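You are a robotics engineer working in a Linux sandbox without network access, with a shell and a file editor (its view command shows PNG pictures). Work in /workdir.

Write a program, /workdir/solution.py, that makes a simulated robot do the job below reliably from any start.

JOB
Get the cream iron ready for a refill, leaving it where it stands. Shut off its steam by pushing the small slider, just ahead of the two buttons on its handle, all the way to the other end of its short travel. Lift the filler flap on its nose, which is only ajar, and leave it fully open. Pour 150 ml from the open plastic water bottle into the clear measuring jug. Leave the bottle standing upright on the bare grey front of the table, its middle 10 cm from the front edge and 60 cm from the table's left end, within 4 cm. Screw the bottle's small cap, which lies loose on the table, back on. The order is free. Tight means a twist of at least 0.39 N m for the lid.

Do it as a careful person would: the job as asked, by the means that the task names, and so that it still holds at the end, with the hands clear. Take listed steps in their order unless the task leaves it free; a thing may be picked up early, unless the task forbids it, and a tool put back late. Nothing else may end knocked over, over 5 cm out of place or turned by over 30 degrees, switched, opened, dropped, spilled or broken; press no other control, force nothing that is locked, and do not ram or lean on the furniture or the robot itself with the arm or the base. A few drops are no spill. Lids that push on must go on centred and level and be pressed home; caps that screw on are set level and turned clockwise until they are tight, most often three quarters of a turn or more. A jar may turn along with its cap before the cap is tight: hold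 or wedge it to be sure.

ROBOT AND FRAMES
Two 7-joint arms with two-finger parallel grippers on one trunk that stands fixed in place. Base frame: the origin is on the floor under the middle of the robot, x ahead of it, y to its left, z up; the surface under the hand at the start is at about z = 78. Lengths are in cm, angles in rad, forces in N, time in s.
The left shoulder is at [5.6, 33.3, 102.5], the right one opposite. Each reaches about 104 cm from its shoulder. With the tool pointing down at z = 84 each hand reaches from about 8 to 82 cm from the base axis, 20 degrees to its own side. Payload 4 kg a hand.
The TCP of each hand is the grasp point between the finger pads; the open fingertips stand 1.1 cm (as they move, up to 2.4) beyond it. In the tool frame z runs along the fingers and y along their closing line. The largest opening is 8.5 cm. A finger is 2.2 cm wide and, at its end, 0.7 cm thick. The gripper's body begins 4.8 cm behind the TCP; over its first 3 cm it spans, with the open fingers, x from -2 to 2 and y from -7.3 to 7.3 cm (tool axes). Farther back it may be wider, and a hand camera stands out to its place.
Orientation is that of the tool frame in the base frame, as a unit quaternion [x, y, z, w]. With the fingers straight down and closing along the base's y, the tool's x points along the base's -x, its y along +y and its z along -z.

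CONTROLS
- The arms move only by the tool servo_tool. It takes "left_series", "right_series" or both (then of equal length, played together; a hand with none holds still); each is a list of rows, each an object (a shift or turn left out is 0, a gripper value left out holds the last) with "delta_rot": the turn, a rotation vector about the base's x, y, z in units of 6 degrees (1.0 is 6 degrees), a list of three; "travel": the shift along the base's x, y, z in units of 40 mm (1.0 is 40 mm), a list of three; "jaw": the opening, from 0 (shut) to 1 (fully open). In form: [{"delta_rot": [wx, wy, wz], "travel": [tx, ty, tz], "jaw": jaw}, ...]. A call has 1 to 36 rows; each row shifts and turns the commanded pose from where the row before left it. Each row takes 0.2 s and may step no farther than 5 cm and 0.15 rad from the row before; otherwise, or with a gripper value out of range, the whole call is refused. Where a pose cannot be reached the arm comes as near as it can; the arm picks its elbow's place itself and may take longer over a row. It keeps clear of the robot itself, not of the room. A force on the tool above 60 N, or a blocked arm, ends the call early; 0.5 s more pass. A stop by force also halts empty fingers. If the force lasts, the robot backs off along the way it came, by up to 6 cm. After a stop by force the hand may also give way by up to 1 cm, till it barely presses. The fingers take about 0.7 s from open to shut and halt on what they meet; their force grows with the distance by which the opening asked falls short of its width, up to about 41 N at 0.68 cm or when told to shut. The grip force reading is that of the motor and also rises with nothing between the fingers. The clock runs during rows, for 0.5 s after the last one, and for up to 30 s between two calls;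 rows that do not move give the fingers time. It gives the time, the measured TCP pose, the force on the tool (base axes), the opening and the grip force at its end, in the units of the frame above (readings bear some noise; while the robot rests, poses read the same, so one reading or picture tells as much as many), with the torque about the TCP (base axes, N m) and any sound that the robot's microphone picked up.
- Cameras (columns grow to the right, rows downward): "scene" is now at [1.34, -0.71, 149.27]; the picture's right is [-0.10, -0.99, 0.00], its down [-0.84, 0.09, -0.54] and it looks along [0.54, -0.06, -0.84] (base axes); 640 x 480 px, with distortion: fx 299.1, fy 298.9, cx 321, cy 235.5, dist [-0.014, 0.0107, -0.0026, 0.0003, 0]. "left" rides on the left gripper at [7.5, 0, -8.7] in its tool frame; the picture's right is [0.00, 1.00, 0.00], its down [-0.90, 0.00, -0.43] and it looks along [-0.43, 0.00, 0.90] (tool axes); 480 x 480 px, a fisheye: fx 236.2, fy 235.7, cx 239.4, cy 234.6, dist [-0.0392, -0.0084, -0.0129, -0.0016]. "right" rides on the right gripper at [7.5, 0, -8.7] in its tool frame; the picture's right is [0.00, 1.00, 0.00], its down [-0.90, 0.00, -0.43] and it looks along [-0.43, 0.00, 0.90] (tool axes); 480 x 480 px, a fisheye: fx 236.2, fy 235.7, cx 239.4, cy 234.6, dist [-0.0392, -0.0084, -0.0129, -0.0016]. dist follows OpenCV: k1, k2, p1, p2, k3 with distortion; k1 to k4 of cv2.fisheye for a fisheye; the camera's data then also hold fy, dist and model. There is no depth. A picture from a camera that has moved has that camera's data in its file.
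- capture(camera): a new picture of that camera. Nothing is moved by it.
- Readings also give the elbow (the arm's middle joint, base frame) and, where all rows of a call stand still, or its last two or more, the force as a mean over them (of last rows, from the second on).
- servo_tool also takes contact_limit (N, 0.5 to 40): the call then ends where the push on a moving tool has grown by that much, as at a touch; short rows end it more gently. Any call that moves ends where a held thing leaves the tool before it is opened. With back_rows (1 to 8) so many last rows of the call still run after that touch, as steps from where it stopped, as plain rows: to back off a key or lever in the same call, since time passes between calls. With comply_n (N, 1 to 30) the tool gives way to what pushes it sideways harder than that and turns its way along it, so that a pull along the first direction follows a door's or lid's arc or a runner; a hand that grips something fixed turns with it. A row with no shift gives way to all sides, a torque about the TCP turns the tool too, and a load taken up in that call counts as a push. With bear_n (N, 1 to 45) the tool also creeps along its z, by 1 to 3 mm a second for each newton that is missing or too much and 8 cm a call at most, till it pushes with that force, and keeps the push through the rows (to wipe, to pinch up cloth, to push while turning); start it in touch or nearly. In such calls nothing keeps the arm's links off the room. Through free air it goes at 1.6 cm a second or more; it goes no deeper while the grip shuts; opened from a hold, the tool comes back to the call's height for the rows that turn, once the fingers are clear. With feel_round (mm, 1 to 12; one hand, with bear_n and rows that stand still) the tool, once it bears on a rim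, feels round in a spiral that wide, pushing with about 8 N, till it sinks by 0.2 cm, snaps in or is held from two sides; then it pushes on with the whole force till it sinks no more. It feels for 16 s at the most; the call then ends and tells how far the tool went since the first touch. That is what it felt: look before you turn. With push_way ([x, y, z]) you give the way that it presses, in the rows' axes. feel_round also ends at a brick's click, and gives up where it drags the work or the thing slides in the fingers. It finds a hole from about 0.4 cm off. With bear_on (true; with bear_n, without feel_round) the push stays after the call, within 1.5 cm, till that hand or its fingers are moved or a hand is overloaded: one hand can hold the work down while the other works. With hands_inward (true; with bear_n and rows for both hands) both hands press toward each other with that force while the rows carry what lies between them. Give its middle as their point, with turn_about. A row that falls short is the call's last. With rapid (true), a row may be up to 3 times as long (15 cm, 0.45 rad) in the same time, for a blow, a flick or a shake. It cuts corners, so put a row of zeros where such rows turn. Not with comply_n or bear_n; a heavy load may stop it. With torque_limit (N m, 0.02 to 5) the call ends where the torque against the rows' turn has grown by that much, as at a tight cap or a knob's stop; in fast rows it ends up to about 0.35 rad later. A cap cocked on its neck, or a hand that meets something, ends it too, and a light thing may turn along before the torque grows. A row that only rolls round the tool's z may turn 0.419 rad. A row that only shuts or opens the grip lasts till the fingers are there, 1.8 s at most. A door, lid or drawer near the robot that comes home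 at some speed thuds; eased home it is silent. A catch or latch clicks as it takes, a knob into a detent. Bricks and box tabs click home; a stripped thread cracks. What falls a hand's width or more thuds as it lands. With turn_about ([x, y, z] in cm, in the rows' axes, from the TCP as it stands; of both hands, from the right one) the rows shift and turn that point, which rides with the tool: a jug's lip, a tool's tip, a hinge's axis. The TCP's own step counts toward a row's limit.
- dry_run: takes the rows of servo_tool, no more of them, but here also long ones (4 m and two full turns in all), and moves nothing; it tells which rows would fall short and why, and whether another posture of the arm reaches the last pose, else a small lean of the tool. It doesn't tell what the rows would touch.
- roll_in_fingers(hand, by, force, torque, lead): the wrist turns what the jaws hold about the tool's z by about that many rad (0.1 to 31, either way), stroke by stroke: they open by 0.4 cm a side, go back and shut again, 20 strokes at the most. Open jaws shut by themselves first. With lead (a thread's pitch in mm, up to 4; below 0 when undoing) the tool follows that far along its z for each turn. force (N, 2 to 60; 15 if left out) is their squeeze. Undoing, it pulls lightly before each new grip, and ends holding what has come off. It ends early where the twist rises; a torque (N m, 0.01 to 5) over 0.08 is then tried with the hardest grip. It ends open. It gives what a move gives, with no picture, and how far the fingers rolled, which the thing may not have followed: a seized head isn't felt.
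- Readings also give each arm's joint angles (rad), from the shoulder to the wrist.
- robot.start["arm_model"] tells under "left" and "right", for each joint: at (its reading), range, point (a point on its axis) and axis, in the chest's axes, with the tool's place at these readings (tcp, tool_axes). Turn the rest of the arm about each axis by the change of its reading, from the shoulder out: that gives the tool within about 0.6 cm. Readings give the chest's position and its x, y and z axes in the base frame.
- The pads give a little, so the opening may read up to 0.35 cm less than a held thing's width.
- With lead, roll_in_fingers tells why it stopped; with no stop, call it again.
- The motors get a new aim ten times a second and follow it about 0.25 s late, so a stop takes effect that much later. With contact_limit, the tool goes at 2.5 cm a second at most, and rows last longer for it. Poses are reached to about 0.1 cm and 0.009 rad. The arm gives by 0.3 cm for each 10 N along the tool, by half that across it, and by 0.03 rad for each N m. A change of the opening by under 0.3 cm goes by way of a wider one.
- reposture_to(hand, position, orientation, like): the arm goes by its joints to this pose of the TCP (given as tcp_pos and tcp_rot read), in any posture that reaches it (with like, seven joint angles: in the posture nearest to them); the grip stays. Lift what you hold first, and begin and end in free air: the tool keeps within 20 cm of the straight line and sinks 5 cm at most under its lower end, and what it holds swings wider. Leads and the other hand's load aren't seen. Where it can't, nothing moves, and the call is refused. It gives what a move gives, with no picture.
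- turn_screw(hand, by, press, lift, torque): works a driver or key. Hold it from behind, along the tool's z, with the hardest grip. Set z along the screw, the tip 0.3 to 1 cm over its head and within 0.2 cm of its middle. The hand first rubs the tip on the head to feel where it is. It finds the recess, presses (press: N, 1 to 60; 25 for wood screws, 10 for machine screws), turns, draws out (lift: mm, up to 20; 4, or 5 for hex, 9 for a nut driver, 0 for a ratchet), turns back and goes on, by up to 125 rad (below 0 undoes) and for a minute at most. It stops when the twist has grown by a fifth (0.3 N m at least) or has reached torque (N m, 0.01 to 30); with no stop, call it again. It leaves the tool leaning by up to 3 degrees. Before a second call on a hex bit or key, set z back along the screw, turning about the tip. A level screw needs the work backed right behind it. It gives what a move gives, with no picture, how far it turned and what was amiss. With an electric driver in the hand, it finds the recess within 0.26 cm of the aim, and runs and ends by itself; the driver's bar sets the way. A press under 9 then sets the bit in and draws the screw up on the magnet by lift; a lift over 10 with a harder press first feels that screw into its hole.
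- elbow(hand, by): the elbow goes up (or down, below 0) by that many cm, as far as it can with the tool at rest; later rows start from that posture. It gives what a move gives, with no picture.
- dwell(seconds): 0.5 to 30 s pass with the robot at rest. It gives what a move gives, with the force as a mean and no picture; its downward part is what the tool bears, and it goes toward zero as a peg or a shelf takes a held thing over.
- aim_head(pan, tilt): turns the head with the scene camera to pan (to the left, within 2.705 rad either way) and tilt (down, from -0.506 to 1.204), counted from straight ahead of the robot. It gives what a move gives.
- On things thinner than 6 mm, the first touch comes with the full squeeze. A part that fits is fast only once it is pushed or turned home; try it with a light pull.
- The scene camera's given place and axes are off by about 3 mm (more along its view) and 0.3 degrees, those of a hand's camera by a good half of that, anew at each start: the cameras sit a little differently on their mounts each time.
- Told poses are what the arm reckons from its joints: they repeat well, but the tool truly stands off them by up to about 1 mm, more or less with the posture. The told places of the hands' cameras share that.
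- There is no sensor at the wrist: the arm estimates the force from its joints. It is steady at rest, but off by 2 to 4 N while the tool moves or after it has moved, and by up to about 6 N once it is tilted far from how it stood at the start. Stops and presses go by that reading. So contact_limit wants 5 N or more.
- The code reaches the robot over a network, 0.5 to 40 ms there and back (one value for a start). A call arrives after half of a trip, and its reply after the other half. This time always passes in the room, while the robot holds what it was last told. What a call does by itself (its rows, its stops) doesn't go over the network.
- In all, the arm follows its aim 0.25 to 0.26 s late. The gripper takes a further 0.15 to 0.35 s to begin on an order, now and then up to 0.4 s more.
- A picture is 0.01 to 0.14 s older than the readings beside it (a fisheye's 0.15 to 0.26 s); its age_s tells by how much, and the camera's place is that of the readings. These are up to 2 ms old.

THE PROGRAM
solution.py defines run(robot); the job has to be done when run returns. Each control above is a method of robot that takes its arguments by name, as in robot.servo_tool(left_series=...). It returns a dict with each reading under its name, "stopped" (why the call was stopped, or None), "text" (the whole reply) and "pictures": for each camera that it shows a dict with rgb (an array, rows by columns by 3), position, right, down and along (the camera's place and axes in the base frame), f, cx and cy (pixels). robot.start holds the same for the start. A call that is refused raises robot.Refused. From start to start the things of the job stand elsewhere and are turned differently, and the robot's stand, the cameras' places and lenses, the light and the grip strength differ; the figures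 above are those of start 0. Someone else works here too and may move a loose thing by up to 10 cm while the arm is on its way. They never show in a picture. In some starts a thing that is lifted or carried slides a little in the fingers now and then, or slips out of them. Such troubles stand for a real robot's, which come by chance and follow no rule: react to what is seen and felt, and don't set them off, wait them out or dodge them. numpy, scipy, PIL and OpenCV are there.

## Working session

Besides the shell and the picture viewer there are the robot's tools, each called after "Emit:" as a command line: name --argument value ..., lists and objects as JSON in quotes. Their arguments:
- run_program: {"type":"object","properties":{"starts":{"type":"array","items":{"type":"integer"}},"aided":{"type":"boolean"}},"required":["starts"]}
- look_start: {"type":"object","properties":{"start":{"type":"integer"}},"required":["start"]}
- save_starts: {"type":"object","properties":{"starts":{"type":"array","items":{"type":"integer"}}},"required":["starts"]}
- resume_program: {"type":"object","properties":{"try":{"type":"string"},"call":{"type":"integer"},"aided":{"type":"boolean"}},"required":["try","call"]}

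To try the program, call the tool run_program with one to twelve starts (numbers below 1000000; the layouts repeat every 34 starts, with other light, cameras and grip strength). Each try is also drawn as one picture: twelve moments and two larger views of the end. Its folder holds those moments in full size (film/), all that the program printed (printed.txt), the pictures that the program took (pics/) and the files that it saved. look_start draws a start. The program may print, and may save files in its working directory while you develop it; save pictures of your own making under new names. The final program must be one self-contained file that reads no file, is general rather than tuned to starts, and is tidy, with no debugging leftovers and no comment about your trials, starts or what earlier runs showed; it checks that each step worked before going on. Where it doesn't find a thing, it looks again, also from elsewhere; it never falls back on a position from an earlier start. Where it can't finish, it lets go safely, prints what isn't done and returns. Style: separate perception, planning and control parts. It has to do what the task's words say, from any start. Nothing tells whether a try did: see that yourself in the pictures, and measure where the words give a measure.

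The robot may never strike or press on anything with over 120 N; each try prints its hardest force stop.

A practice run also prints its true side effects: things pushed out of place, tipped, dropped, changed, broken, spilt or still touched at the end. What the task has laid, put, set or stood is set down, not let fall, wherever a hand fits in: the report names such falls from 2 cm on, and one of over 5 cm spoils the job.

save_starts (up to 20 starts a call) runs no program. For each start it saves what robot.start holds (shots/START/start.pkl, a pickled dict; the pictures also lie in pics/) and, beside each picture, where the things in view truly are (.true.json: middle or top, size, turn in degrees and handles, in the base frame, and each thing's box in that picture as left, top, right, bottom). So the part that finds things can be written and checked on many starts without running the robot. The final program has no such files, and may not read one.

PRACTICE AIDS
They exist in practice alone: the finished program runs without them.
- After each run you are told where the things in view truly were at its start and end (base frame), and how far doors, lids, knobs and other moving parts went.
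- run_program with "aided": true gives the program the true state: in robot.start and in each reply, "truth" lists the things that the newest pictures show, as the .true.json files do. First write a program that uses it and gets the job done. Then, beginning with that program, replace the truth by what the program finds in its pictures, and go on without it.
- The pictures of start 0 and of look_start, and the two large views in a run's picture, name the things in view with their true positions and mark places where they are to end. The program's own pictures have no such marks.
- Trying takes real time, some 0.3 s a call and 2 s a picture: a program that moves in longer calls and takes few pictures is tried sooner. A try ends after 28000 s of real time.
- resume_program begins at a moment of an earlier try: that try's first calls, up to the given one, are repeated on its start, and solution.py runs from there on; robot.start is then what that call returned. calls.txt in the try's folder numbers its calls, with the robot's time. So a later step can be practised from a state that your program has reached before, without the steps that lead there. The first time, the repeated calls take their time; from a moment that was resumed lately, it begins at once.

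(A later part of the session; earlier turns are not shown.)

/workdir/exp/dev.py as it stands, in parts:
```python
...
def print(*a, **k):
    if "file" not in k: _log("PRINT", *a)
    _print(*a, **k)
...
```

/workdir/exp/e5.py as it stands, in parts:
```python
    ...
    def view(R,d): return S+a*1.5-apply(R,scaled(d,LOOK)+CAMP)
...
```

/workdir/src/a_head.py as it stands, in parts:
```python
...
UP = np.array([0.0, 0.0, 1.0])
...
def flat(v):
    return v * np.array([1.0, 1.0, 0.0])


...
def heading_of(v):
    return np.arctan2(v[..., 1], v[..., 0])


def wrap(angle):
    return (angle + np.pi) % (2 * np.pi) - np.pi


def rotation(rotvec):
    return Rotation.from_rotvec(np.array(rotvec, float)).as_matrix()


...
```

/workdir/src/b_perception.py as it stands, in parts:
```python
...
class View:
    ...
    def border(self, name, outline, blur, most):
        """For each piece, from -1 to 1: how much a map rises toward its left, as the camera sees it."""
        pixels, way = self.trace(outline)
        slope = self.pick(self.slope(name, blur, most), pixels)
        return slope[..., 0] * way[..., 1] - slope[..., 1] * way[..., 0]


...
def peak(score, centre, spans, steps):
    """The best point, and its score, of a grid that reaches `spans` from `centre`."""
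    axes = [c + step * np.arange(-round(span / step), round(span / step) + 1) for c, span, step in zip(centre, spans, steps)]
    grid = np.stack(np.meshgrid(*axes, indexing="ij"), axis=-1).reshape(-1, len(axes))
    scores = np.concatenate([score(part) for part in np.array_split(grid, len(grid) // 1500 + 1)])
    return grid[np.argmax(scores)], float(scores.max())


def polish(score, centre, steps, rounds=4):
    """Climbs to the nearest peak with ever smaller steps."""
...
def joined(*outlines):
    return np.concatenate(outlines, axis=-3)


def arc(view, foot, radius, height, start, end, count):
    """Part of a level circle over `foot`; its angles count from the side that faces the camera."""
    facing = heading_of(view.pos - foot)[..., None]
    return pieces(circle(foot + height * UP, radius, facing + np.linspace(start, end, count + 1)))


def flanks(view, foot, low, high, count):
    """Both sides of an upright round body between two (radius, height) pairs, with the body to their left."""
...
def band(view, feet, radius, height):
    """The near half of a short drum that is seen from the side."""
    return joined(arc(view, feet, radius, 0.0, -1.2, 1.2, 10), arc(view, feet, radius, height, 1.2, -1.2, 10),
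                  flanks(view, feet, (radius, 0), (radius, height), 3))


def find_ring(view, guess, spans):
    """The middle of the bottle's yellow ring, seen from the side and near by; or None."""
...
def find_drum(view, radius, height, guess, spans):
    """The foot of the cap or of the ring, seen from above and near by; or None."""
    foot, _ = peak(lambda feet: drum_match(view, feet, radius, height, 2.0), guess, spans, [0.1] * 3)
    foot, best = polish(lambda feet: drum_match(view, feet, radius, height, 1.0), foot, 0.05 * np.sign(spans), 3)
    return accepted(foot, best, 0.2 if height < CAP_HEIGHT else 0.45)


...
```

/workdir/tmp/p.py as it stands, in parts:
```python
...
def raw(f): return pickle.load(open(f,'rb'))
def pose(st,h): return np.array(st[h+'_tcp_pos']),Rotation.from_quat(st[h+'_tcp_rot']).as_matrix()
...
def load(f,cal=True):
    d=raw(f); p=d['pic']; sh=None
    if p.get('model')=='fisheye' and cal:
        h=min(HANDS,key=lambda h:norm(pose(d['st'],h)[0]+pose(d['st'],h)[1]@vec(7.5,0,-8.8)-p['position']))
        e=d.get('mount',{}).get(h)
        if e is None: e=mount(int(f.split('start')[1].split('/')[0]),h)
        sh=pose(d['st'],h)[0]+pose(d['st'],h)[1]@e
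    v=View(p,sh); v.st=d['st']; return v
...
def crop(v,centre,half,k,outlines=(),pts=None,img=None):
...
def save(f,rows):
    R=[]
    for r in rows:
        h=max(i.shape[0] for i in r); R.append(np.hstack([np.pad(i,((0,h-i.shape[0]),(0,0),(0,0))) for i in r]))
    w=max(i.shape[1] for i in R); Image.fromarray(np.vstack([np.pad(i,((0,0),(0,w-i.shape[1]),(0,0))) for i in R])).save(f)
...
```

```bash
cd /workdir && grep -v "  leg " runs/010_start5/log.txt | cut -c1-260 | awk '/pick_stage/{f=1} f' | head -64; grep -v "  leg " runs/010_start5/log.txt | grep PLAN | head -12 | cut -c1-200
```

```text
[ 301.9   962] PLAN right ['pick_stage', 'screw_stage'] 500 2.0s (6, {'heading': 0.26, 'inward': 4.29, 'turn': -0.01})
[ 301.9   963] PLAN right ['fetch_stage'] 500 0.3s (1, {'heading': 2.12})
[ 301.9   965] PLAN left ['pick_stage', 'screw_stage'] 500 2.1s (3, {'heading': -1.13, 'inward': 0.0, 'turn': 0.0})
[ 308.6   972] repost l 0 [ 40.18  32.98 113.9 ] w 8.49 F [0.8 0.  1.2] q [-0.7 -0.  -0.6  1.6 -0.1  1.4  0.7] 
[ 310.5   976] repost l 0 [ 38.88  22.07 105.96] w 8.49 F [1.  1.4 0.7] q [-0.2  0.1 -0.6  1.7  0.1  1.3  0.7] 
[ 311.6   979] p064_left pick_cap<cap_bottle
[ 311.6   979]    find_cap [39.19 21.77 78.  ] score 0.76/0.45 
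[ 314.1   983] servo_ l 10 [39.2  21.81 87.  ] w 8.49 F [0.7 0.3 2.6] q [-0.1  0.4 -0.5  2.1  0.3  0.7  0.5] 
[ 315.2   986] p065_left pick_cap<cap_bottle
[ 315.2   986]    find_cap [39.13 21.87 78.  ] score 0.75/0.45 
[ 316.5   988] servo_ l 1 [39.23 21.81 87.05] w 4.99 F [0.8 0.2 2.2] q [-0.1  0.4 -0.5  2.1  0.3  0.7  0.5] 
[ 317.9   990] servo_ l 4 [39.18 21.83 83.36] w 4.99 F [0.4 0.8 2. ] q [-0.   0.5 -0.5  2.1  0.4  0.6  0.4] 
[ 318.9   992] p066_left pick_cap<cap_bottle
[ 318.9   992]    find_cap [39.1  21.87 78.  ] score 0.72/0.45 
[ 320.6   995] servo_ l 6 [39.05 21.9  80.48] w 4.99 F [0.5 0.7 1.6] q [ 0.   0.5 -0.4  2.1  0.4  0.5  0.4] 
[ 322.3   998] servo_ l 1 [39.05 21.9  80.48] w 3.13 F [0.5 0.7 1.5] q [ 0.   0.5 -0.4  2.1  0.4  0.5  0.4] 
[ 323.6  1001] servo_ l 4 [39.11 21.88 81.92] w 3.13 F [ 0.2  0.3 -1. ] q [ 0.   0.5 -0.4  2.1  0.4  0.6  0.4] 
[ 324.6  1004] p067_left held_cap<pick_cap<cap_bottle C([39.0, 22.0, 80.1], 0, '')
[ 324.6  1004]    find_drum [39.05 22.04 79.13] score 0.61/0.45 
[ 326.0  1008] servo_ l 4 [38.98 22.09 87.09] w 3.13 F [ 0.5  1.1 -0.9] q [-0.1  0.4 -0.5  2.1  0.3  0.7  0.5] 
[ 329.4  1017] servo_ l 14 [ 37.22  10.55 107.1 ] w 3.13 F [-0.6  0.9 -0.5] q [ 0.1  0.2 -0.6  1.6  0.1  1.4  0.4] 
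[ 331.3  1021] servo_ l 7 [ 35.78   0.72 107.13] w 3.13 F [ 0.9  1.4 -0.9] q [ 0.4  0.4 -0.7  1.4  0.2  1.4  0.1] 
[ 332.3  1025] p068_left held_cap<cap_bottle C([35.7, 0.8, 105.4], 1, '')
[ 332.3  1025]    find_drum [ 35.68   0.96 104.31] score 0.60/0.45 
[ 332.3  1025] PLAN right ['fetch_stage'] 500 0.4s (1, {'heading': 2.13})
[ 335.3  1032] repost r 0 [ 44.7  -28.51 115.63] w 8.51 F [0.8 0.7 0.6] q [-1.   0.3 -0.8  1.5  2.6 -1.6 -1.7] 
[ 337.8  1037] repost r 0 [ 42.57 -10.26 109.98] w 8.51 F [ 2.8  0.6 -1.2] q [-0.5  0.9 -0.9  1.5  2.5 -1.5 -1.1] 
[ 338.8  1040] p069_right grasp_bottle<cap_bottle
[ 338.8  1040]    find_bottle [35.81  0.49 78.  ] score 0.83/0.5 
[ 341.8  1046] servo_ r 12 [41.58 -8.73 89.96] w 8.51 F [ 1.8  0.6 -0.3] q [-0.5  1.3 -0.8  1.6  2.7 -1.3 -0.8] 
[ 342.8  1049] p070_right grasp_bottle<cap_bottle
[ 342.8  1049]    find_bottle [35.69  0.68 78.  ] score 0.92/0.5 
[ 346.0  1055] servo_ r 13 [35.6   0.69 88.55] w 8.51 F [ 3.1  0.8 -1.4] q [-0.3  1.3 -0.8  1.7  2.6 -1.  -0.8] 
[ 347.0  1059] p071_right grasp_bottle<cap_bottle
[ 347.0  1059]    find_ring [35.8   0.55 98.1 ] score 0.71/0.4 
[ 348.7  1062] servo_ r 1 [35.68  0.66 88.58] w 6.05 F [ 3.7  0.5 -1.6] q [-0.3  1.3 -0.8  1.7  2.6 -1.  -0.8] 
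[ 349.7  1066] p072_right held_bottle<_held2<check_grip<grasp_bottle B([35.8, 0.5, 88.7], 0, '')
[ 349.7  1066]    find_ring [ 0.28  0.04 20.08] score 0.69/0.4 
[ 349.7  1066]    grip foot [ -0.82   0.04 -10.42] lean 2.76
[ 350.7  1069] servo_ r 2 [35.94  0.3  88.66] w 6.05 F [ 2.1 -0.8  4.4] q [-0.4  1.3 -0.8  1.7  2.6 -1.  -0.8] 
[ 351.8  1072] p073_right held_bottle<_held2<check_grip<seat_cap B([36.0, 0.2, 88.7], 2, '')
[ 351.8  1072]    find_ring [ 0.27  0.03 20.08] score 0.69/0.4 
[ 351.8  1072]    grip foot [ -0.86   0.02 -10.42] lean 2.96
[ 353.0  1075] servo_ l 3 [ 36.18  -0.09 105.97] w 3.13 F [1.5 1.1 1.8] q [ 0.4  0.4 -0.7  1.4  0.3  1.4  0.1] 
[ 354.0  1079] p074_left held_cap<seat_cap<cap_bottle C([36.1, 0.0, 104.2], 0, '')
[ 354.0  1079]    find_drum [ 36.07   0.17 103.09] score 0.59/0.45 
[ 354.0  1079]    find_drum [36.37 -0.46 97.97] score 0.37/0.2 
[ 356.2  1086] servo_ l 8 [ 36.39  -0.77 102.78] w 3.13 F [1.6 0.9 2.9] q [ 0.4  0.5 -0.7  1.4  0.3  1.4  0. ] 
[ 373.9  1144] servo_ l 3 [ 36.1   -1.19 101.79] w 3.13 F [3.  0.1 7.7] q [ 0.4  0.5 -0.7  1.5  0.3  1.3  0. ]  the left tool went since the first touch: [-0.31, -0.47, -0.07]
[ 377.6  1158] servo_ l 10 [ 35.78  -1.3  101.77] w 3.13 F [-3.1 -1.8  8.2] q [ 0.2  0.6 -1.2  1.5  0.6  1.4  1.9] 
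[ 397.6  1205] roll_i l 0 [ 35.68  -1.19 101.74] w 0.0 F [0.1 1.6 0.5] q [ 0.5  0.4 -0.6  1.5  0.3  1.3  0. ] the grip shut on nothing fingers rolled: 1.047 strokes: 1
[ 397.6  1205] PRINT While screwing the cap on: the cap did not come tight (the grip shut on nothing).
[ 398.6  1209] servo_ r 2 [36.06  0.15 88.74] w 6.0 F [ 2.3  0.  -8. ] q [-0.4  1.3 -0.8  1.7  2.6 -1.  -0.7] 
[ 400.1  1212] servo_ r 4 [36.02  0.24 88.62] w 6.0 F [ 2.9  0.5 -1.6] q [-0.4  1.3 -0.8  1.7  2.6 -1.  -0.7] stopped in row 4 (right hand): the force on the tool changed by as much as was asked; the commanded pose now lies on the row's line, as far along as t
[ 401.4  1215] servo_ r 1 [36.03  0.23 88.62] w 8.51 F [ 2.5  0.  -0.6] q [-0.4  1.3 -0.8  1.7  2.6 -1.  -0.7] 
[ 401.4  1215] PLAN left ['park_stage'] 500 0.2s (1, {'heading': 0.1})
[ 404.1  1220] repost l 0 [ 44.69  20.86 112.28] w 0.0 F [ 0.   0.2 -0.9] q [ 0.2  0.1 -0.2  1.5  0.1  1.4  0.1] 
[ 405.8  1224] repost l 0 [ 37.98  41.91 121.99] w 0.0 F [ 1.8 -1.2  0.1] q [-0.  -0.2  0.2  1.5 -0.   1.5  0.2] 
[ 408.1  1227] servo_ l 1 [ 38.    41.96 122.01] w 8.51 F [1.6 0.1 0.7] q [-0.1 -0.2  0.2  1.5 -0.   1.5  0.2] 
[ 408.1  1228] PLAN right ['withdraw_stage'] 500 0.7s (1, {'back': 10.01, 'x': 1.15, 'y': -1.53, 'height': 110.0})
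[ 411.5  1234] servo_ r 11 [41.35 -8.26 89.45] w 8.51 F [ 3.3  2.2 -1.3] q [-0.5  1.3 -0.8  1.5  2.6 -1.3 -0.8] 
[ 416.4  1242] servo_ r 22 [ 42.47  -9.67 110.04] w 8.51 F [ 2.6  0.1 -1.1] q [-0.5  1.  -0.9  1.5  2.5 -1.5 -1.1] 
[ 416.4  1243] PLAN right ['park_stage'] 500 0.1s (1, {'heading': 0.1})
[ 419.1  1247] repost r 0 [ 44.6  -28.36 116.03] w 8.51 F [ 2.1  0.8 -0.1] q [-1.   0.4 -0.8  1.5  2.6 -1.6 -1.7] 
[   2.1     7] PLAN left ['park_stage'] 500 0.1s (1, {'heading': -0.1})
[   8.8    15] PLAN right ['park_stage'] 500 0.1s (1, {'heading': 0.1})
[  16.4    39] PLAN left ['fetch_stage', 'pour_stage', 'stand_stage'] 500 4.1s None
[  16.4    44] PLAN right ['fetch_stage', 'pour_stage', 'stand_stage'] 500 2.9s None
[  16.4    55] PLAN left ['fetch_stage', 'pour_stage', 'stand_stage'] 1500 10.6s None
[  16.4    64] PLAN right ['fetch_stage', 'pour_stage', 'stand_stage'] 1500 8.7s None
[  16.4    65] PLAN left ['fetch_stage', 'stand_stage'] 500 1.5s (3, {'heading': -1.74, 'goal_turn': -0.25, 'goal_bend': 0.6, 'goal_x': -0.29, 'goal_y': -0.32})
[  16.4    67] PLAN right ['fetch_stage', 'stand_stage'] 500 1.2s (5, {'heading': 1.94, 'goal_turn': 0.26, 'goal_bend': -2.16, 'goal_x': -0.06, 'goal_y': 0.32})
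[  67.1   136] PLAN left ['stand_stage'] 500 1.4s (1, {'goal_turn': -0.22, 'goal_bend': 0.22, 'goal_x': 0.08, 'goal_y': -0.09})
[  86.1   182] PLAN left ['park_stage'] 500 0.2s (1, {'heading': -0.1})
[  92.2   194] PLAN left ['fetch_stage', 'pour_stage', 'stand_stage'] 500 3.1s None
[  92.2   197] PLAN right ['fetch_stage', 'pour_stage', 'stand_stage'] 500 2.7s None
```

```bash
cd /workdir && for s in 0 3 7; do echo == $s; grep -v "  leg " runs/010_start$s/log.txt | cut -c1-330 | awk '/seat_cap/{f=1} /leave_bottle<cap/{if(f)exit} f' | sed 's/ q \[[^]]*\]//' ; done; grep -B6 -A3 "does not sit level" runs/010_start3/log.txt | cut -c1-200
cat > tmp/a2.py <<'EOF'
exec(open('/workdir/tmp/p.py').read())
rows=[]
for run in('010_start0','010_start3','010_start5','010_start7'):
    for f in sorted(glob.glob(f'runs/{run}/p*.pkl')):
        d=raw(f)
        if 'held_cap' in d['chain'] and 'seat_cap' in d['chain']:
            h=f.split('_')[-1][:-4]; v=load(f); p,R=pose(v.st,h); T={t['name']:t for t in v.st['truth']}
            b=flat(np.array(T['water bottle']['centre']))+97.755*UP
            c=find_drum(v,1.6,1.3,p-2.45*UP,[1,1,0]); g=find_drum(v,1.57,0.39,b,[1,1,0])
            print(f,p,'cap',c,T['lid']['centre'],'ring',g,T['water bottle']['centre'],T['water bottle']['tilt'],heading_of(R[:,0]).round(2))
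            rows.append(crop(v,(c+g)/2,70,480/140,[arc(v,c,1.6,0,-np.pi,np.pi,40),arc(v,c,1.6,1.3,-np.pi,np.pi,40),arc(v,g,1.57,0,-np.pi,np.pi,40),arc(v,g,1.57,0.39,-np.pi,np.pi,40)]))
save('tmp/a.png',[rows[:3],rows[3:]] if len(rows)>3 else [rows])
EOF
python3 tmp/a2.py
```

```text
== 0
[ 528.1  1524] p113_left held_bottle<_held2<check_grip<seat_cap B([31.6, -0.3, 88.8], 3, '')
[ 528.1  1524]    find_ring [ 0.81  0.03 19.98] score 0.74/0.4 
[ 528.1  1524]    grip foot [ -0.55   0.02 -10.51] lean 3.74
[ 529.4  1527] servo_ r 3 [ 31.75  -0.2  105.76] w 3.15 F [-0.5  0.  -1. ] 
[ 530.4  1531] p114_right held_cap<seat_cap<cap_bottle C([31.8, -0.2, 104.0], 0, '')
[ 530.4  1531]    find_drum [ 32.05  -0.17 102.83] score 0.49/0.45 
[ 530.4  1531]    find_drum [31.95  0.02 97.79] score 0.36/0.2 
[ 532.5  1535] servo_ r 8 [ 31.7   -0.08 102.69] w 3.15 F [ 0.6 -0.5  1.1] 
[ 548.7  1576] servo_ r 3 [ 31.97   0.37 101.21] w 3.15 F [-0.3 -0.1 -1.6] stopped in row 3 (right hand): it sank and bears again, or is held from two sides; the commanded pose is now the measured one the right tool went since the first touch: [0.21, 0.37, -0.54]
[ 554.8  1599] servo_ r 10 [ 32.14   0.31 101.05] w 3.15 F [ 0.2 -2.7  7.6] 
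[ 572.3  1648] roll_i r 0 [ 31.97   0.31 100.9 ] w 4.71 F [0.  0.7 0.1] the twist at the wrist rose to the torque asked for fingers rolled: 2.443 strokes: 3
[ 574.4  1654] servo_ r 8 [ 31.98   0.33 107.93] w 4.71 F [-0.9 -1.2 -1.1] 
[ 575.7  1657] servo_ l 1 [31.84 -0.02 88.52] w 8.51 F [ 2.6 -1.5 -0.8] 
[ 578.6  1663] servo_ l 12 [38.89  8.19 90.07] w 8.51 F [ 2.9 -2.5 -0.1] 
== 3
[ 257.5   805] p058_left held_bottle<_held2<check_grip<seat_cap B([31.6, 0.2, 88.7], 2, '')
[ 257.5   805]    find_ring [ 0.41 -0.1  20.14] score 0.65/0.4 
[ 257.5   805]    grip foot [ -0.47  -0.07 -10.36] lean 2.35
[ 258.7   808] servo_ r 3 [ 31.68   0.35 105.99] w 3.16 F [-0.6 -1.   0.6] 
[ 259.7   812] p059_right held_cap<seat_cap<cap_bottle C([31.6, 0.3, 104.2], 0, '')
[ 259.7   812]    find_drum [ 31.75   0.35 103.67] score 0.51/0.45 
[ 259.7   812]    find_drum [31.98  0.59 97.95] score 0.29/0.2 
[ 262.1   818] servo_ r 9 [ 31.86   0.54 102.19] w 3.16 F [ 0.7  0.4 -0.4] 
[ 279.8   866] servo_ r 3 [ 32.3    0.4  101.12] w 3.16 F [-6.1  3.9  5.5]  the right tool went since the first touch: [0.43, -0.13, 0.01]
[ 284.1   878] servo_ r 10 [ 32.28   0.32 100.98] w 3.16 F [-4.9  0.9  8.4] 
[ 326.3   966] roll_i r 0 [ 31.92   0.4  100.86] w 4.76 F [-0.7 -0.6 -0.9] the twist at the wrist rose to the torque asked for fingers rolled: 2.461 strokes: 6
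[ 328.4   971] servo_ r 8 [ 31.86   0.43 107.94] w 4.76 F [-0.1  0.9  0.3] 
[ 329.8   974] servo_ l 1 [31.75  0.25 88.41] w 8.48 F [-2.7 -2.9  3.5] 
[ 332.7   978] servo_ l 12 [37.18  9.9  89.99] w 8.48 F [-3.5 -3.6  3.6] 
== 7
[ 235.6   825] p055_left held_bottle<_held2<check_grip<seat_cap B([32.3, 1.0, 88.7], 2, '')
[ 235.6   825]    find_ring [ 0.12 -0.04 20.14] score 0.72/0.4 
[ 235.6   825]    grip foot [ -0.46  -0.03 -10.34] lean 1.49
[ 236.9   828] servo_ r 3 [ 32.18   1.1  106.03] w 3.12 F [-0.3  0.   0.8] 
[ 237.9   832] p056_right held_cap<seat_cap<cap_bottle C([32.0, 1.0, 104.7], 0, '')
[ 237.9   832]    find_drum [ 32.27   1.07 104.16] score 0.56/0.45 
[ 237.9   832]    find_drum [32.69  1.28 98.01] score 0.42/0.2 
[ 240.5   838] servo_ r 10 [ 32.69   1.23 101.77] w 3.12 F [ 1.3 -0.2 -0.4] 
[ 258.3   886] servo_ r 3 [ 32.93   1.22 100.71] w 3.12 F [-4.5  1.6  6.6]  the right tool went since the first touch: [0.34, 0.03, 0.01]
[ 263.2   901] servo_ r 10 [ 32.88   1.18 100.56] w 3.12 F [-6.8 -1.5  9. ] 
[ 289.4   963] roll_i r 0 [ 32.41   1.19 100.46] w 4.6 F [-0.4 -0.8 -0.1] the twist at the wrist rose to the torque asked for fingers rolled: 2.182 strokes: 3
[ 291.5   969] servo_ r 8 [ 32.4    1.21 107.48] w 4.6 F [ 0.9 -0.2  0.1] 
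[ 292.8   971] servo_ l 1 [32.08  0.87 88.28] w 8.52 F [ 1.2 -0.3  2.9] 
[ 295.8   975] servo_ l 12 [38.76  9.7  90.11] w 8.52 F [ 1.1 -0.4  3.7] 
[ 169.1   599]    find_drum [33.9  22.01 79.4 ] score 0.50/0.45 
[ 170.7   602] servo_ r 4 [33.99 22.29 86.98] w 3.16 F [0.9 0.5 0.9] q [ 1.1  0.9 -0.1  1.   0.1  1.2  2. ] 
[ 174.0   609] servo_ r 14 [ 32.64   9.91 107.24] w 3.12 F [-0.4  1.7  0.8] q [ 1.   0.5 -0.1  1.2  0.   1.5  2.1] 
[ 175.9   613] servo_ r 7 [ 31.52  -0.14 107.11] w 3.12 F [ 0.7 -0.2  1.8] q [ 0.8  0.3 -0.1  1.5  0.   1.4  2.2] 
[ 176.9   616] p045_right held_cap<cap_bottle C([31.6, -0.1, 105.3], 0, '')
[ 176.9   616]    find_drum [ 31.61  -0.17 104.5 ] score 0.39/0.45 REJECTED
[ 176.9   616] PRINT While screwing the cap on: the cap does not sit level between the fingers.
[ 177.9   618] servo_ r 2 [ 31.51  -0.12 107.25] w 3.12 F [ 2.1 -0.8  1.4] q [ 0.8  0.3 -0.1  1.5  0.   1.4  2.2] 
[ 181.0   625] servo_ r 13 [ 33.86  22.06 107.31] w 3.12 F [-1.  -1.5  1.4] q [ 1.1  0.8 -0.1  0.5  0.1  1.8  2.1] 
[ 184.5   634] servo_ r 15 [33.89 22.   81.24] w 3.12 F [-2.1 -0.6  2.1] q [ 1.1  0.9 -0.1  1.1  0.1  1.1  2. ] 
runs/010_start0/p114_right.pkl [ 31.75  -0.21 105.78] cap None [31.8, -0.2, 104.0] ring [31.95  0.03 97.75] [31.6, -0.3, 88.8] 3 3.14Traceback (most recent call last):
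  File "/workdir/tmp/a2.py", line 11, in <module>
    rows.append(crop(v,(c+g)/2,70,480/140,[arc(v,c,1.6,0,-np.pi,np.pi,40),arc(v,c,1.6,1.3,-np.pi,np.pi,40),arc(v,g,1.57,0,-np.pi,np.pi,40),arc(v,g,1.57,0.39,-np.pi,np.pi,40)]))
                        ~^~
TypeError: unsupported operand type(s) for +: 'NoneType' and 'float'
```

View /workdir/tmp/a.png

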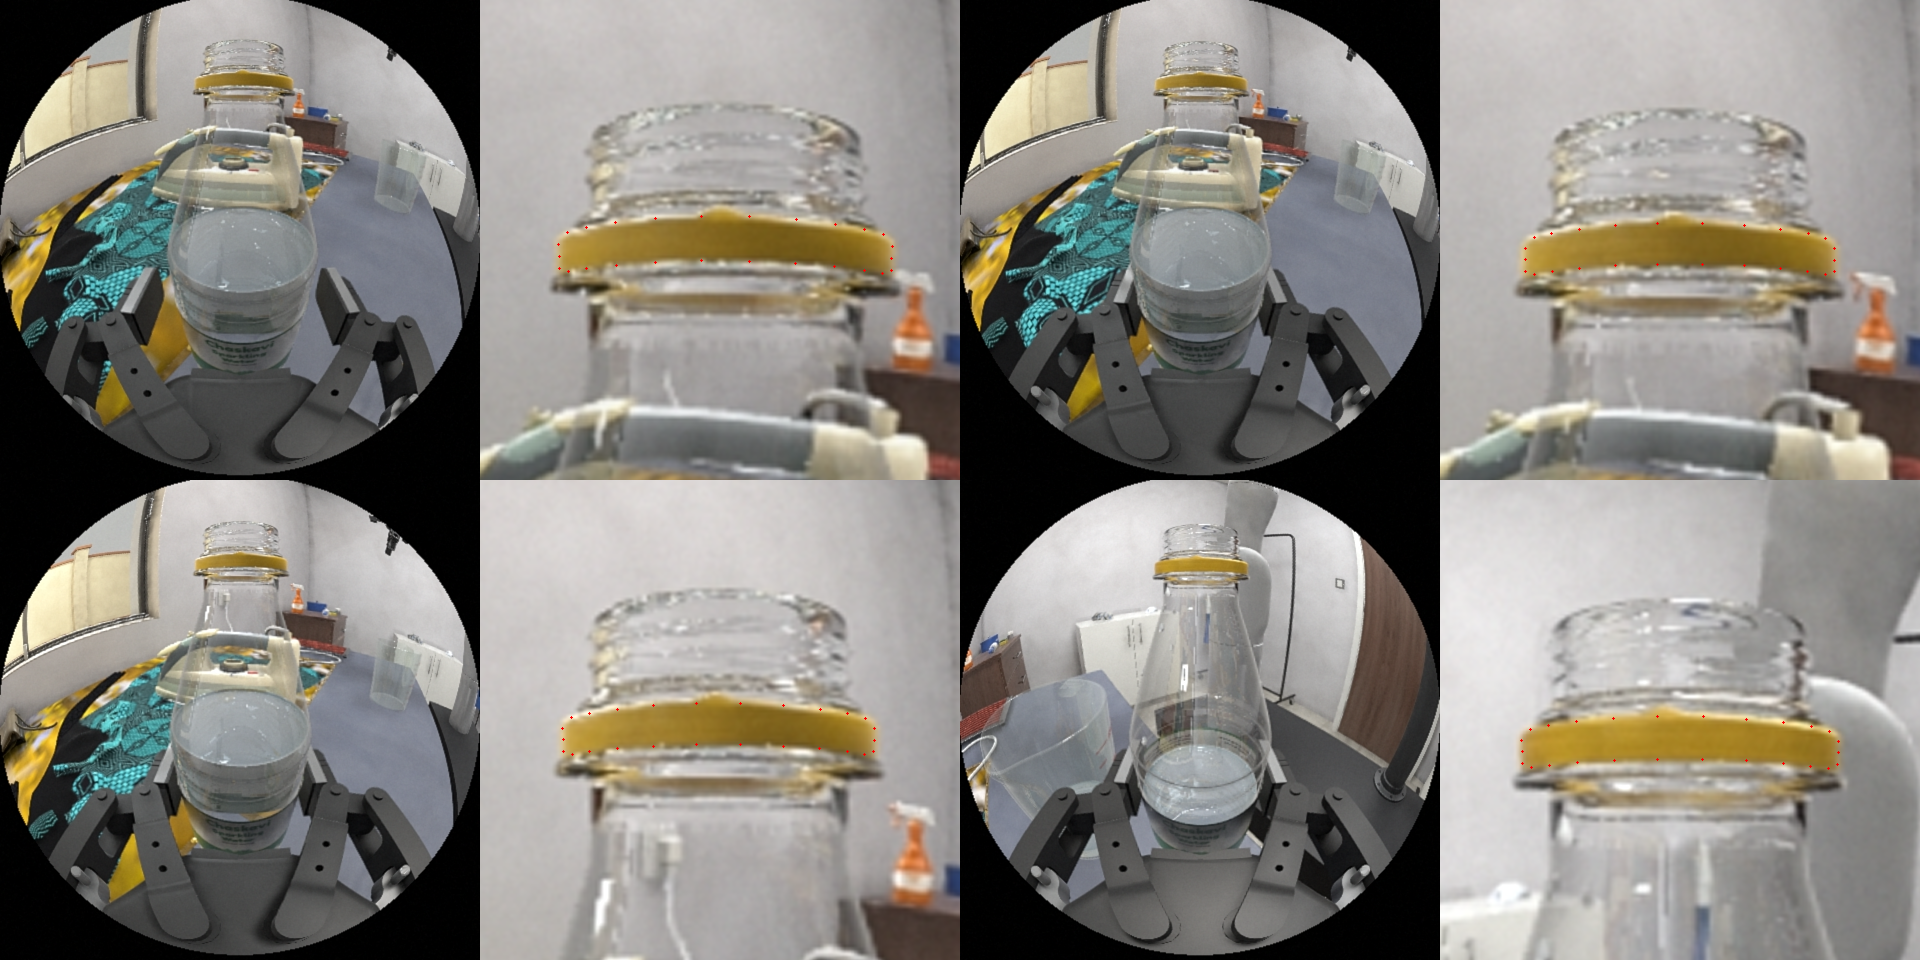

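```bash
cd /workdir && grep -v "  leg " runs/010_start7/log.txt | cut -c1-200 | awk '/pick_cap/{f=1} /grasp_bottle<cap/{if(f)exit} f' | sed 's/ q \[[^]]*\]//'; sed -i 's/^rows=\[\]/rows=[]; m.accepted=lambda f,s,l:(print(round(s,2),end=" "),f)[1]/' tmp/a2.py; python3 tmp/a2.py
```

```text
[ 192.2   710] p046_right pick_cap<cap_bottle
[ 192.2   710]    find_cap [34.22 22.07 78.  ] score 0.67/0.45 
[ 194.8   715] servo_ r 10 [34.22 22.05 87.03] w 8.48 F [0.3 0.3 0.6] 
[ 195.8   720] p047_right pick_cap<cap_bottle
[ 195.8   720]    find_cap [34.13 22.04 78.  ] score 0.72/0.45 
[ 197.2   722] servo_ r 1 [34.21 22.08 87.06] w 5.0 F [0.5 0.  0. ] 
[ 198.6   725] servo_ r 4 [34.17 21.97 83.37] w 5.0 F [ 0.   1.5 -1.2] 
[ 199.6   728] p048_right pick_cap<cap_bottle
[ 199.6   728]    find_cap [34.16 22.01 78.  ] score 0.73/0.45 
[ 201.4   731] servo_ r 6 [34.19 21.98 80.4 ] w 5.0 F [ 0.   2.2 -0.8] 
[ 203.3   735] servo_ r 1 [34.19 22.03 80.45] w 3.12 F [ 2.1  0.  -1.8] 
[ 204.6   738] servo_ r 4 [34.19 22.02 81.98] w 3.12 F [-0.1  1.5 -0.5] 
[ 205.6   742] p049_right held_cap<pick_cap<cap_bottle C([34.0, 22.0, 80.2], 0, '')
[ 205.6   742]    find_drum [34.13 21.96 79.43] score 0.63/0.45 
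[ 207.1   746] servo_ r 4 [34.14 21.96 87.02] w 3.12 F [ 0.3  0.8 -0.5] 
[ 210.4   754] servo_ r 14 [ 33.09  10.52 107.08] w 3.12 F [0.4 0.8 0. ] 
[ 212.4   759] servo_ r 7 [ 32.06   0.55 107.17] w 3.12 F [-1.   0.1 -0.5] 
[ 213.4   763] p050_right held_cap<cap_bottle C([31.9, 0.6, 105.8], 0, '')
[ 213.4   763]    find_drum [ 32.14   0.58 105.19] score 0.54/0.45 
[ 213.4   763] PLAN left ['fetch_stage'] 500 0.4s (2, {'heading': -2.23})
[ 216.9   772] repost l 0 [ 46.14  48.31 115.23] w 8.52 F [-2.   0.2 -1.5] 
[ 219.9   780] repost l 0 [ 48.65  14.88 107.91] w 8.52 F [ 0.5 -1.1  3.3] 
[ 221.4   784] repost l 0 [ 39.91  10.8  110.05] w 8.52 F [ 1.5 -1.1  2.9] 
0.44 0.36 runs/010_start0/p114_right.pkl [ 31.75  -0.21 105.78] cap [ 31.76  -0.15 103.33] [31.8, -0.2, 104.0] ring [31.95  0.03 97.75] [31.6, -0.3, 88.8] 3 3.14
0.5 0.3 runs/010_start3/p059_right.pkl [ 31.67   0.35 105.99] cap [ 31.66   0.33 103.54] [31.6, 0.3, 104.2] ring [31.9   0.58 97.75] [31.6, 0.2, 88.7] 2 0.37
0.53 0.38 runs/010_start5/p074_left.pkl [ 36.18  -0.08 106.  ] cap [ 36.23  -0.09 103.55] [36.1, 0.0, 104.2] ring [36.34 -0.38 97.75] [36.0, 0.2, 88.7] 2 -1.13
0.44 0.41 runs/010_start7/p056_right.pkl [ 32.17   1.08 106.03] cap [ 31.91   0.94 103.58] [32.0, 1.0, 104.7] ring [32.61  1.26 97.75] [32.3, 1.0, 88.7] 2 0.25
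```

View /workdir/tmp/a.png

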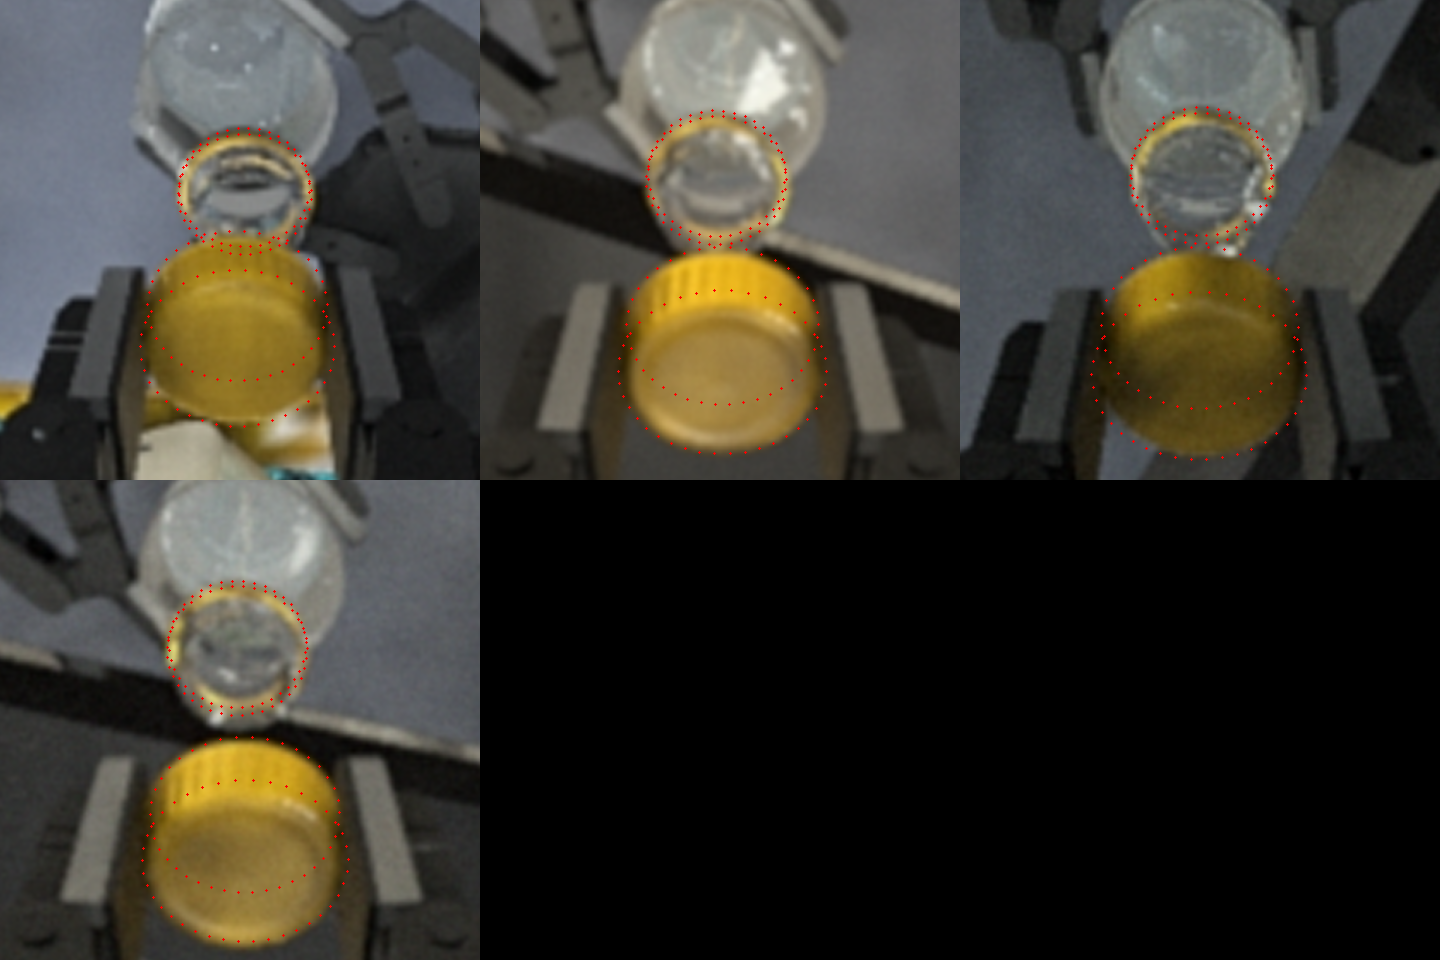

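```bash
cd /workdir && ls runs/009_start4/pics | head -30; cat > tmp/a3.py <<'EOF'
exec(open('/workdir/tmp/p.py').read())
I=[]
for f in('008_start1/h0','008_start1/h3','008_start1/h4','008_start4/h0','008_start4/h3','008_start4/h4'):
    v=load(f'runs/{f}.pkl'); im=np.clip(v.rgb,0,255).astype(np.uint8); I.append(cv2.resize(im[0:160,140:340],None,fx=2.4,fy=2.4,interpolation=cv2.INTER_CUBIC))
for f in sorted(glob.glob('runs/009_start4/pics/*left.png'))[:6]:
    im=np.array(Image.open(f).convert('RGB')); I.append(cv2.resize(im[0:160,140:340],None,fx=2.4,fy=2.4,interpolation=cv2.INTER_CUBIC))
save('tmp/a.png',[I[:3],I[3:6],I[6:9],I[9:12]])
EOF
python3 tmp/a3.py
```

```text
120_left.json
120_left.png
123_left.json
123_left.png
125_left.json
125_left.png
128_left.json
128_left.png
130_left.json
130_left.png
132_left.json
132_left.png
134_left.json
134_left.png
136_left.json
136_left.png
138_left.json
138_left.png
140_left.json
140_left.png
```

View /workdir/tmp/a.png

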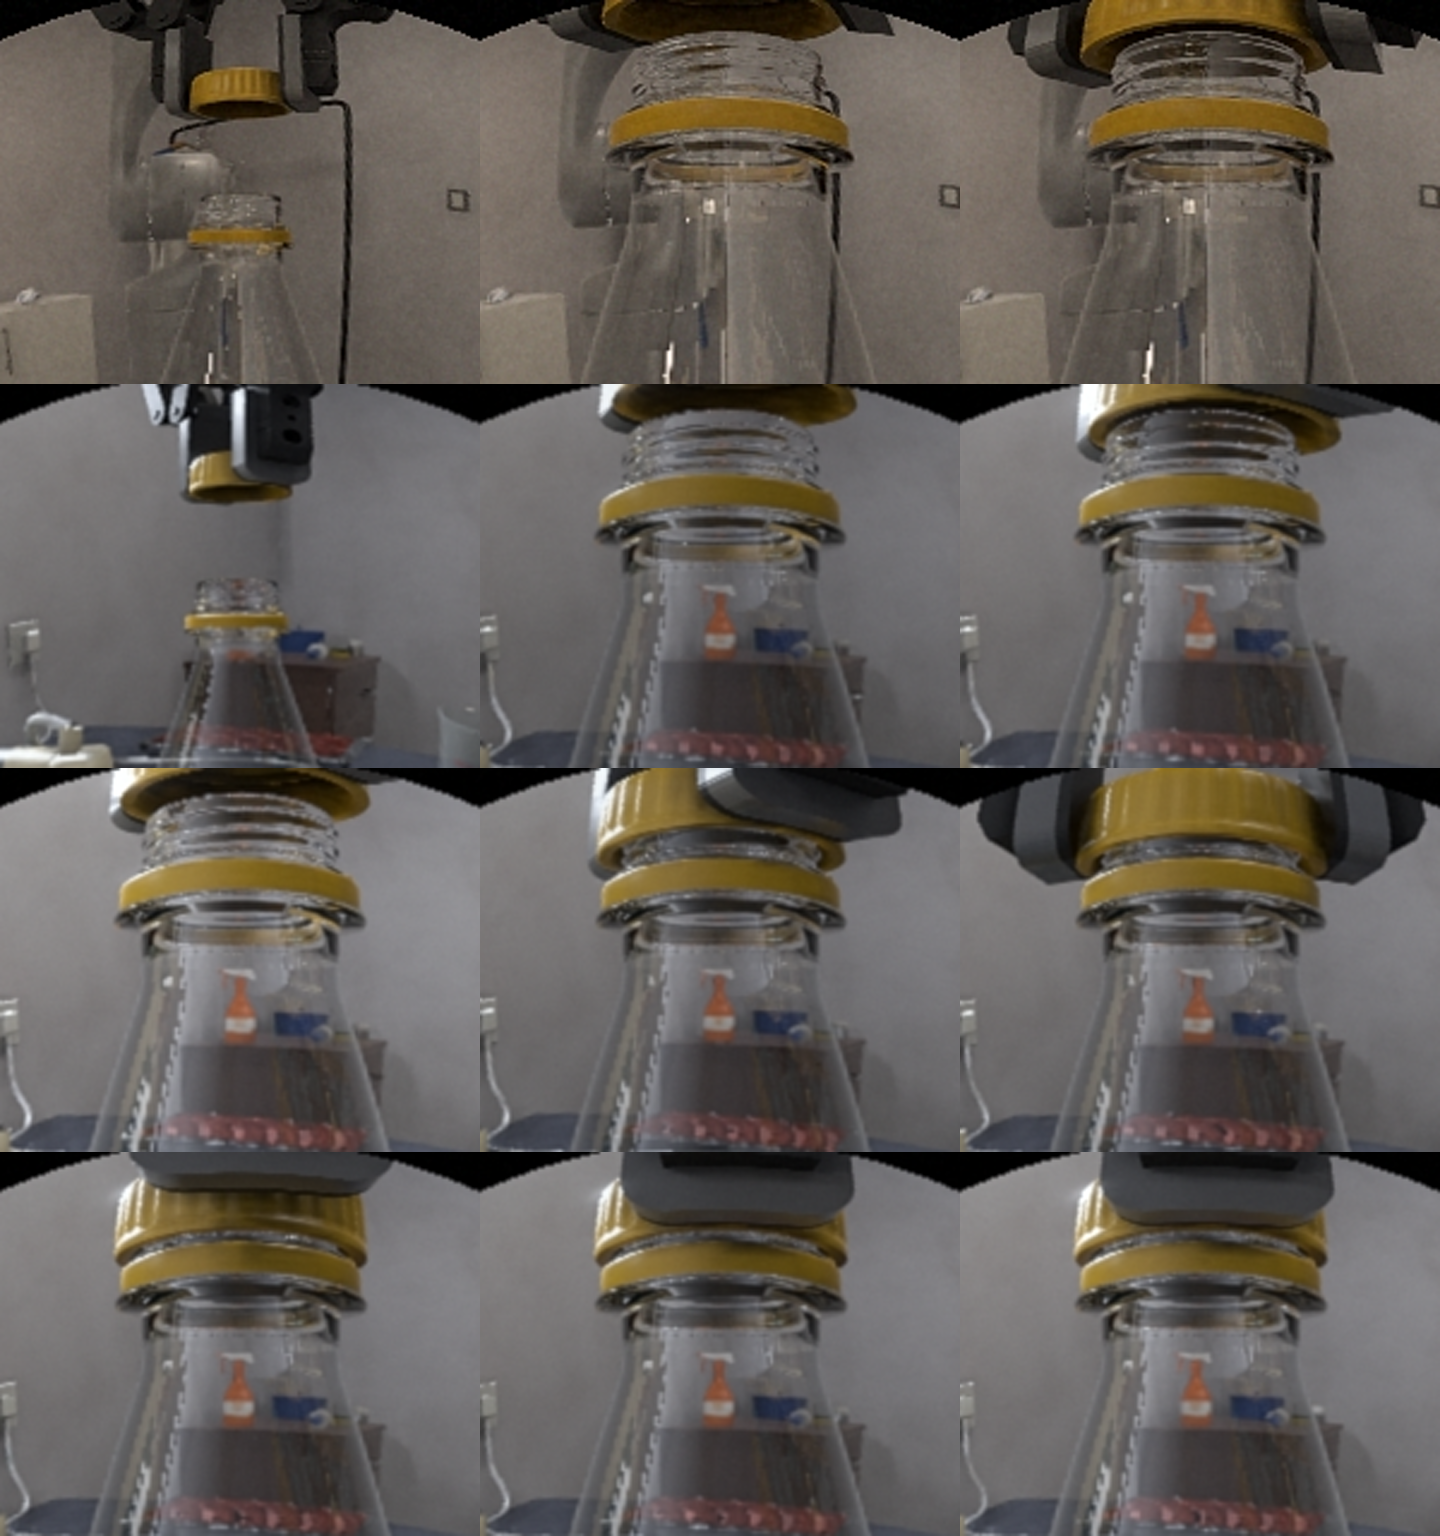

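```bash
cd /workdir && cat > tmp/a4.py <<'EOF'
exec(open('/workdir/tmp/p.py').read())
def drum(view,feet,radius,height,blur,top=None):
    top=top or radius
    above=view.pos[2]>feet[...,2].mean()+height
    if above: o=joined(arc(view,feet,radius,0,-1.4,1.4,9),arc(view,feet,top,height,1.7,2*np.pi-1.7,9),flanks(view,feet,(radius,0),(radius,height*0.8),1))
    else: o=joined(arc(view,feet,radius,0,2*np.pi-1.7,1.7,9),arc(view,feet,top,height,1.4,-1.4,9),flanks(view,feet,(radius,0),(radius,height*0.8),3))
    return view.border('yellow',o,blur,0.4).mean(axis=-1)
def fit(views,r,h,g,sp,top=None):
    sc=lambda b:lambda f:np.mean([drum(v,f,r,h,b,top) for v in views],axis=0)
    f,_=peak(sc(2.),g,sp,[0.1]*3); return polish(sc(1.),f,0.05*np.sign(sp),3)
pairs=[('runs/008_start1/c3.pkl','runs/008_start1/h0.pkl','right'),('runs/008_start4/c3.pkl','runs/008_start4/h0.pkl','right')]
for run in('010_start0','010_start3','010_start5','010_start7'):
    fs=sorted(glob.glob(f'runs/{run}/p*.pkl')); ch=[raw(f)['chain'] for f in fs]
    i=max(i for i,c in enumerate(ch) if c[:2]==['held_cap','cap_bottle']); pairs.append((fs[i],fs[i+2],fs[i].split('_')[-1][:-4]))
rows=[]
for a,b,h in pairs:
    t,s=load(a),load(b); p,R=pose(t.st,h); T={x['name']:x for x in s.st['truth']}; T.update({x['name']:x for x in t.st['truth']})
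    c=np.array(T['lid']['centre'])-0.65*UP; c[2]=(c[2]+T['lid']['foot_top_z'][0]+T['lid']['foot_top_z'][1]-1.3)/3; bt=flat(np.array(T['water bottle']['centre']))+97.755*UP; X=rotation(-heading_of(R[:,0])*UP)
    print(a,'drop',round(p[2]-c[2],2),'rel heading',wrap(heading_of(R[:,0])-heading_of(c-s.pos)).round(1))
    for top in(1.6,1.5,1.42):
        f1,s1=fit([t],1.6,1.3,p-2.45*UP,[1,1,0.8],top); f2,s2=fit([t,s],1.6,1.3,p-2.45*UP,[1,1,0.8],top); print('   cap',top,X@(f1-c),round(s1,2),'joint',X@(f2-c),round(s2,2))
    r1,q1=fit([t],1.57,0.39,bt,[1,1,0]); r2=find_ring(s,bt+0.195*UP,[1,1,0.3])-0.195*UP
    sc=lambda f:drum(t,f,1.57,0.39,1.)+s.border('yellow',band(s,f,1.57,0.39),1.,0.3).mean(axis=1)
    r3,_=polish(sc,r1,[0.1]*3); print('   ring top',X@(r1-bt),round(q1,2),'side',X@(r2-bt),'joint',X@(r3-bt))
    rows.append(crop(s,f2-1.5*UP,60,4,[arc(s,f2,1.6,0,-np.pi,np.pi,30),arc(s,f2,1.5,1.3,-np.pi,np.pi,30)]))
save('tmp/a.png',[rows[:3],rows[3:]])
EOF
python3 tmp/a4.py
```

```text
runs/008_start1/c3.pkl drop 2.4 rel heading 2.8
   cap 1.6 [ 0.15  0.04 -0.1 ] 0.6 joint [ 0.18  0.04 -0.03] 0.51
   cap 1.5 [0.29 0.05 0.19] 0.61 joint [0.15 0.04 0.02] 0.52
   cap 1.42 [0.39 0.04 0.43] 0.62 joint [0.13 0.02 0.07] 0.5
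   ring top [ 0.3  -0.01  0.  ] 0.28 side [-0.21 -0.17  0.05] joint [0.3  0.   0.05]
runs/008_start4/c3.pkl drop 2.44 rel heading 2.1
   cap 1.6 [-0.02 -0.06 -0.19] 0.66 joint [ 0.15 -0.05  0.1 ] 0.49
   cap 1.5 [ 0.07 -0.06  0.05] 0.67 joint [ 0.14 -0.04  0.16] 0.53
   cap 1.42 [ 0.18 -0.05  0.26] 0.68 joint [ 0.12 -0.06  0.19] 0.54
   ring top [ 0.12 -0.11  0.  ] 0.34 side [-0.2  -0.47  0.18] joint [ 0.16 -0.09  0.17]
runs/010_start0/p108_right.pkl drop 2.45 rel heading -0.8
   cap 1.6 [-0.17  0.04 -0.38] 0.53 joint [-0.07  0.11 -0.08] 0.48
   cap 1.5 [-0.11  0.04 -0.19] 0.52 joint [-0.07  0.11 -0.05] 0.48
   cap 1.42 [0.04 0.05 0.08] 0.52 joint [-0.1   0.1  -0.04] 0.48
   ring top [0.09 0.05 0.  ] 0.44 side [ 0.37  0.69 -0.11] joint [ 0.03  0.1  -0.06]
runs/010_start3/p053_right.pkl drop 2.41 rel heading 2.5
   cap 1.6 [0.26 0.03 0.19] 0.53 joint [0.17 0.04 0.08] 0.49
   cap 1.5 [0.39 0.02 0.48] 0.53 joint [0.17 0.02 0.16] 0.48
   cap 1.42 [0.46 0.02 0.63] 0.54 joint [0.13 0.02 0.2 ] 0.46
   ring top [0.21 0.07 0.  ] 0.32 side [0.02 0.04 0.1 ] joint [0.21 0.13 0.1 ]
runs/010_start5/p068_left.pkl drop 2.45 rel heading 3.0
   cap 1.6 [-0.16  0.05 -0.41] 0.6 joint [0.15 0.06 0.07] 0.54
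   cap 1.5 [-0.01  0.04 -0.1 ] 0.6 joint [0.14 0.04 0.1 ] 0.58
   cap 1.42 [0.12 0.05 0.14] 0.6 joint [0.14 0.04 0.17] 0.6
   ring top [0.2  0.07 0.  ] 0.37 side [-0.71 -0.08  0.12] joint [0.24 0.07 0.16]
runs/010_start7/p050_right.pkl drop 1.99 rel heading 2.5
   cap 1.6 [ 0.23 -0.08  0.05] 0.54 joint [ 0.24 -0.04  0.09] 0.46
   cap 1.5 [ 0.37 -0.09  0.33] 0.56 joint [ 0.21 -0.06  0.13] 0.48
   cap 1.42 [ 0.47 -0.09  0.54] 0.57 joint [ 0.2  -0.07  0.2 ] 0.47
   ring top [0.29 0.03 0.  ] 0.37 side [-0.53 -0.26  0.25] joint [0.32 0.09 0.26]
```

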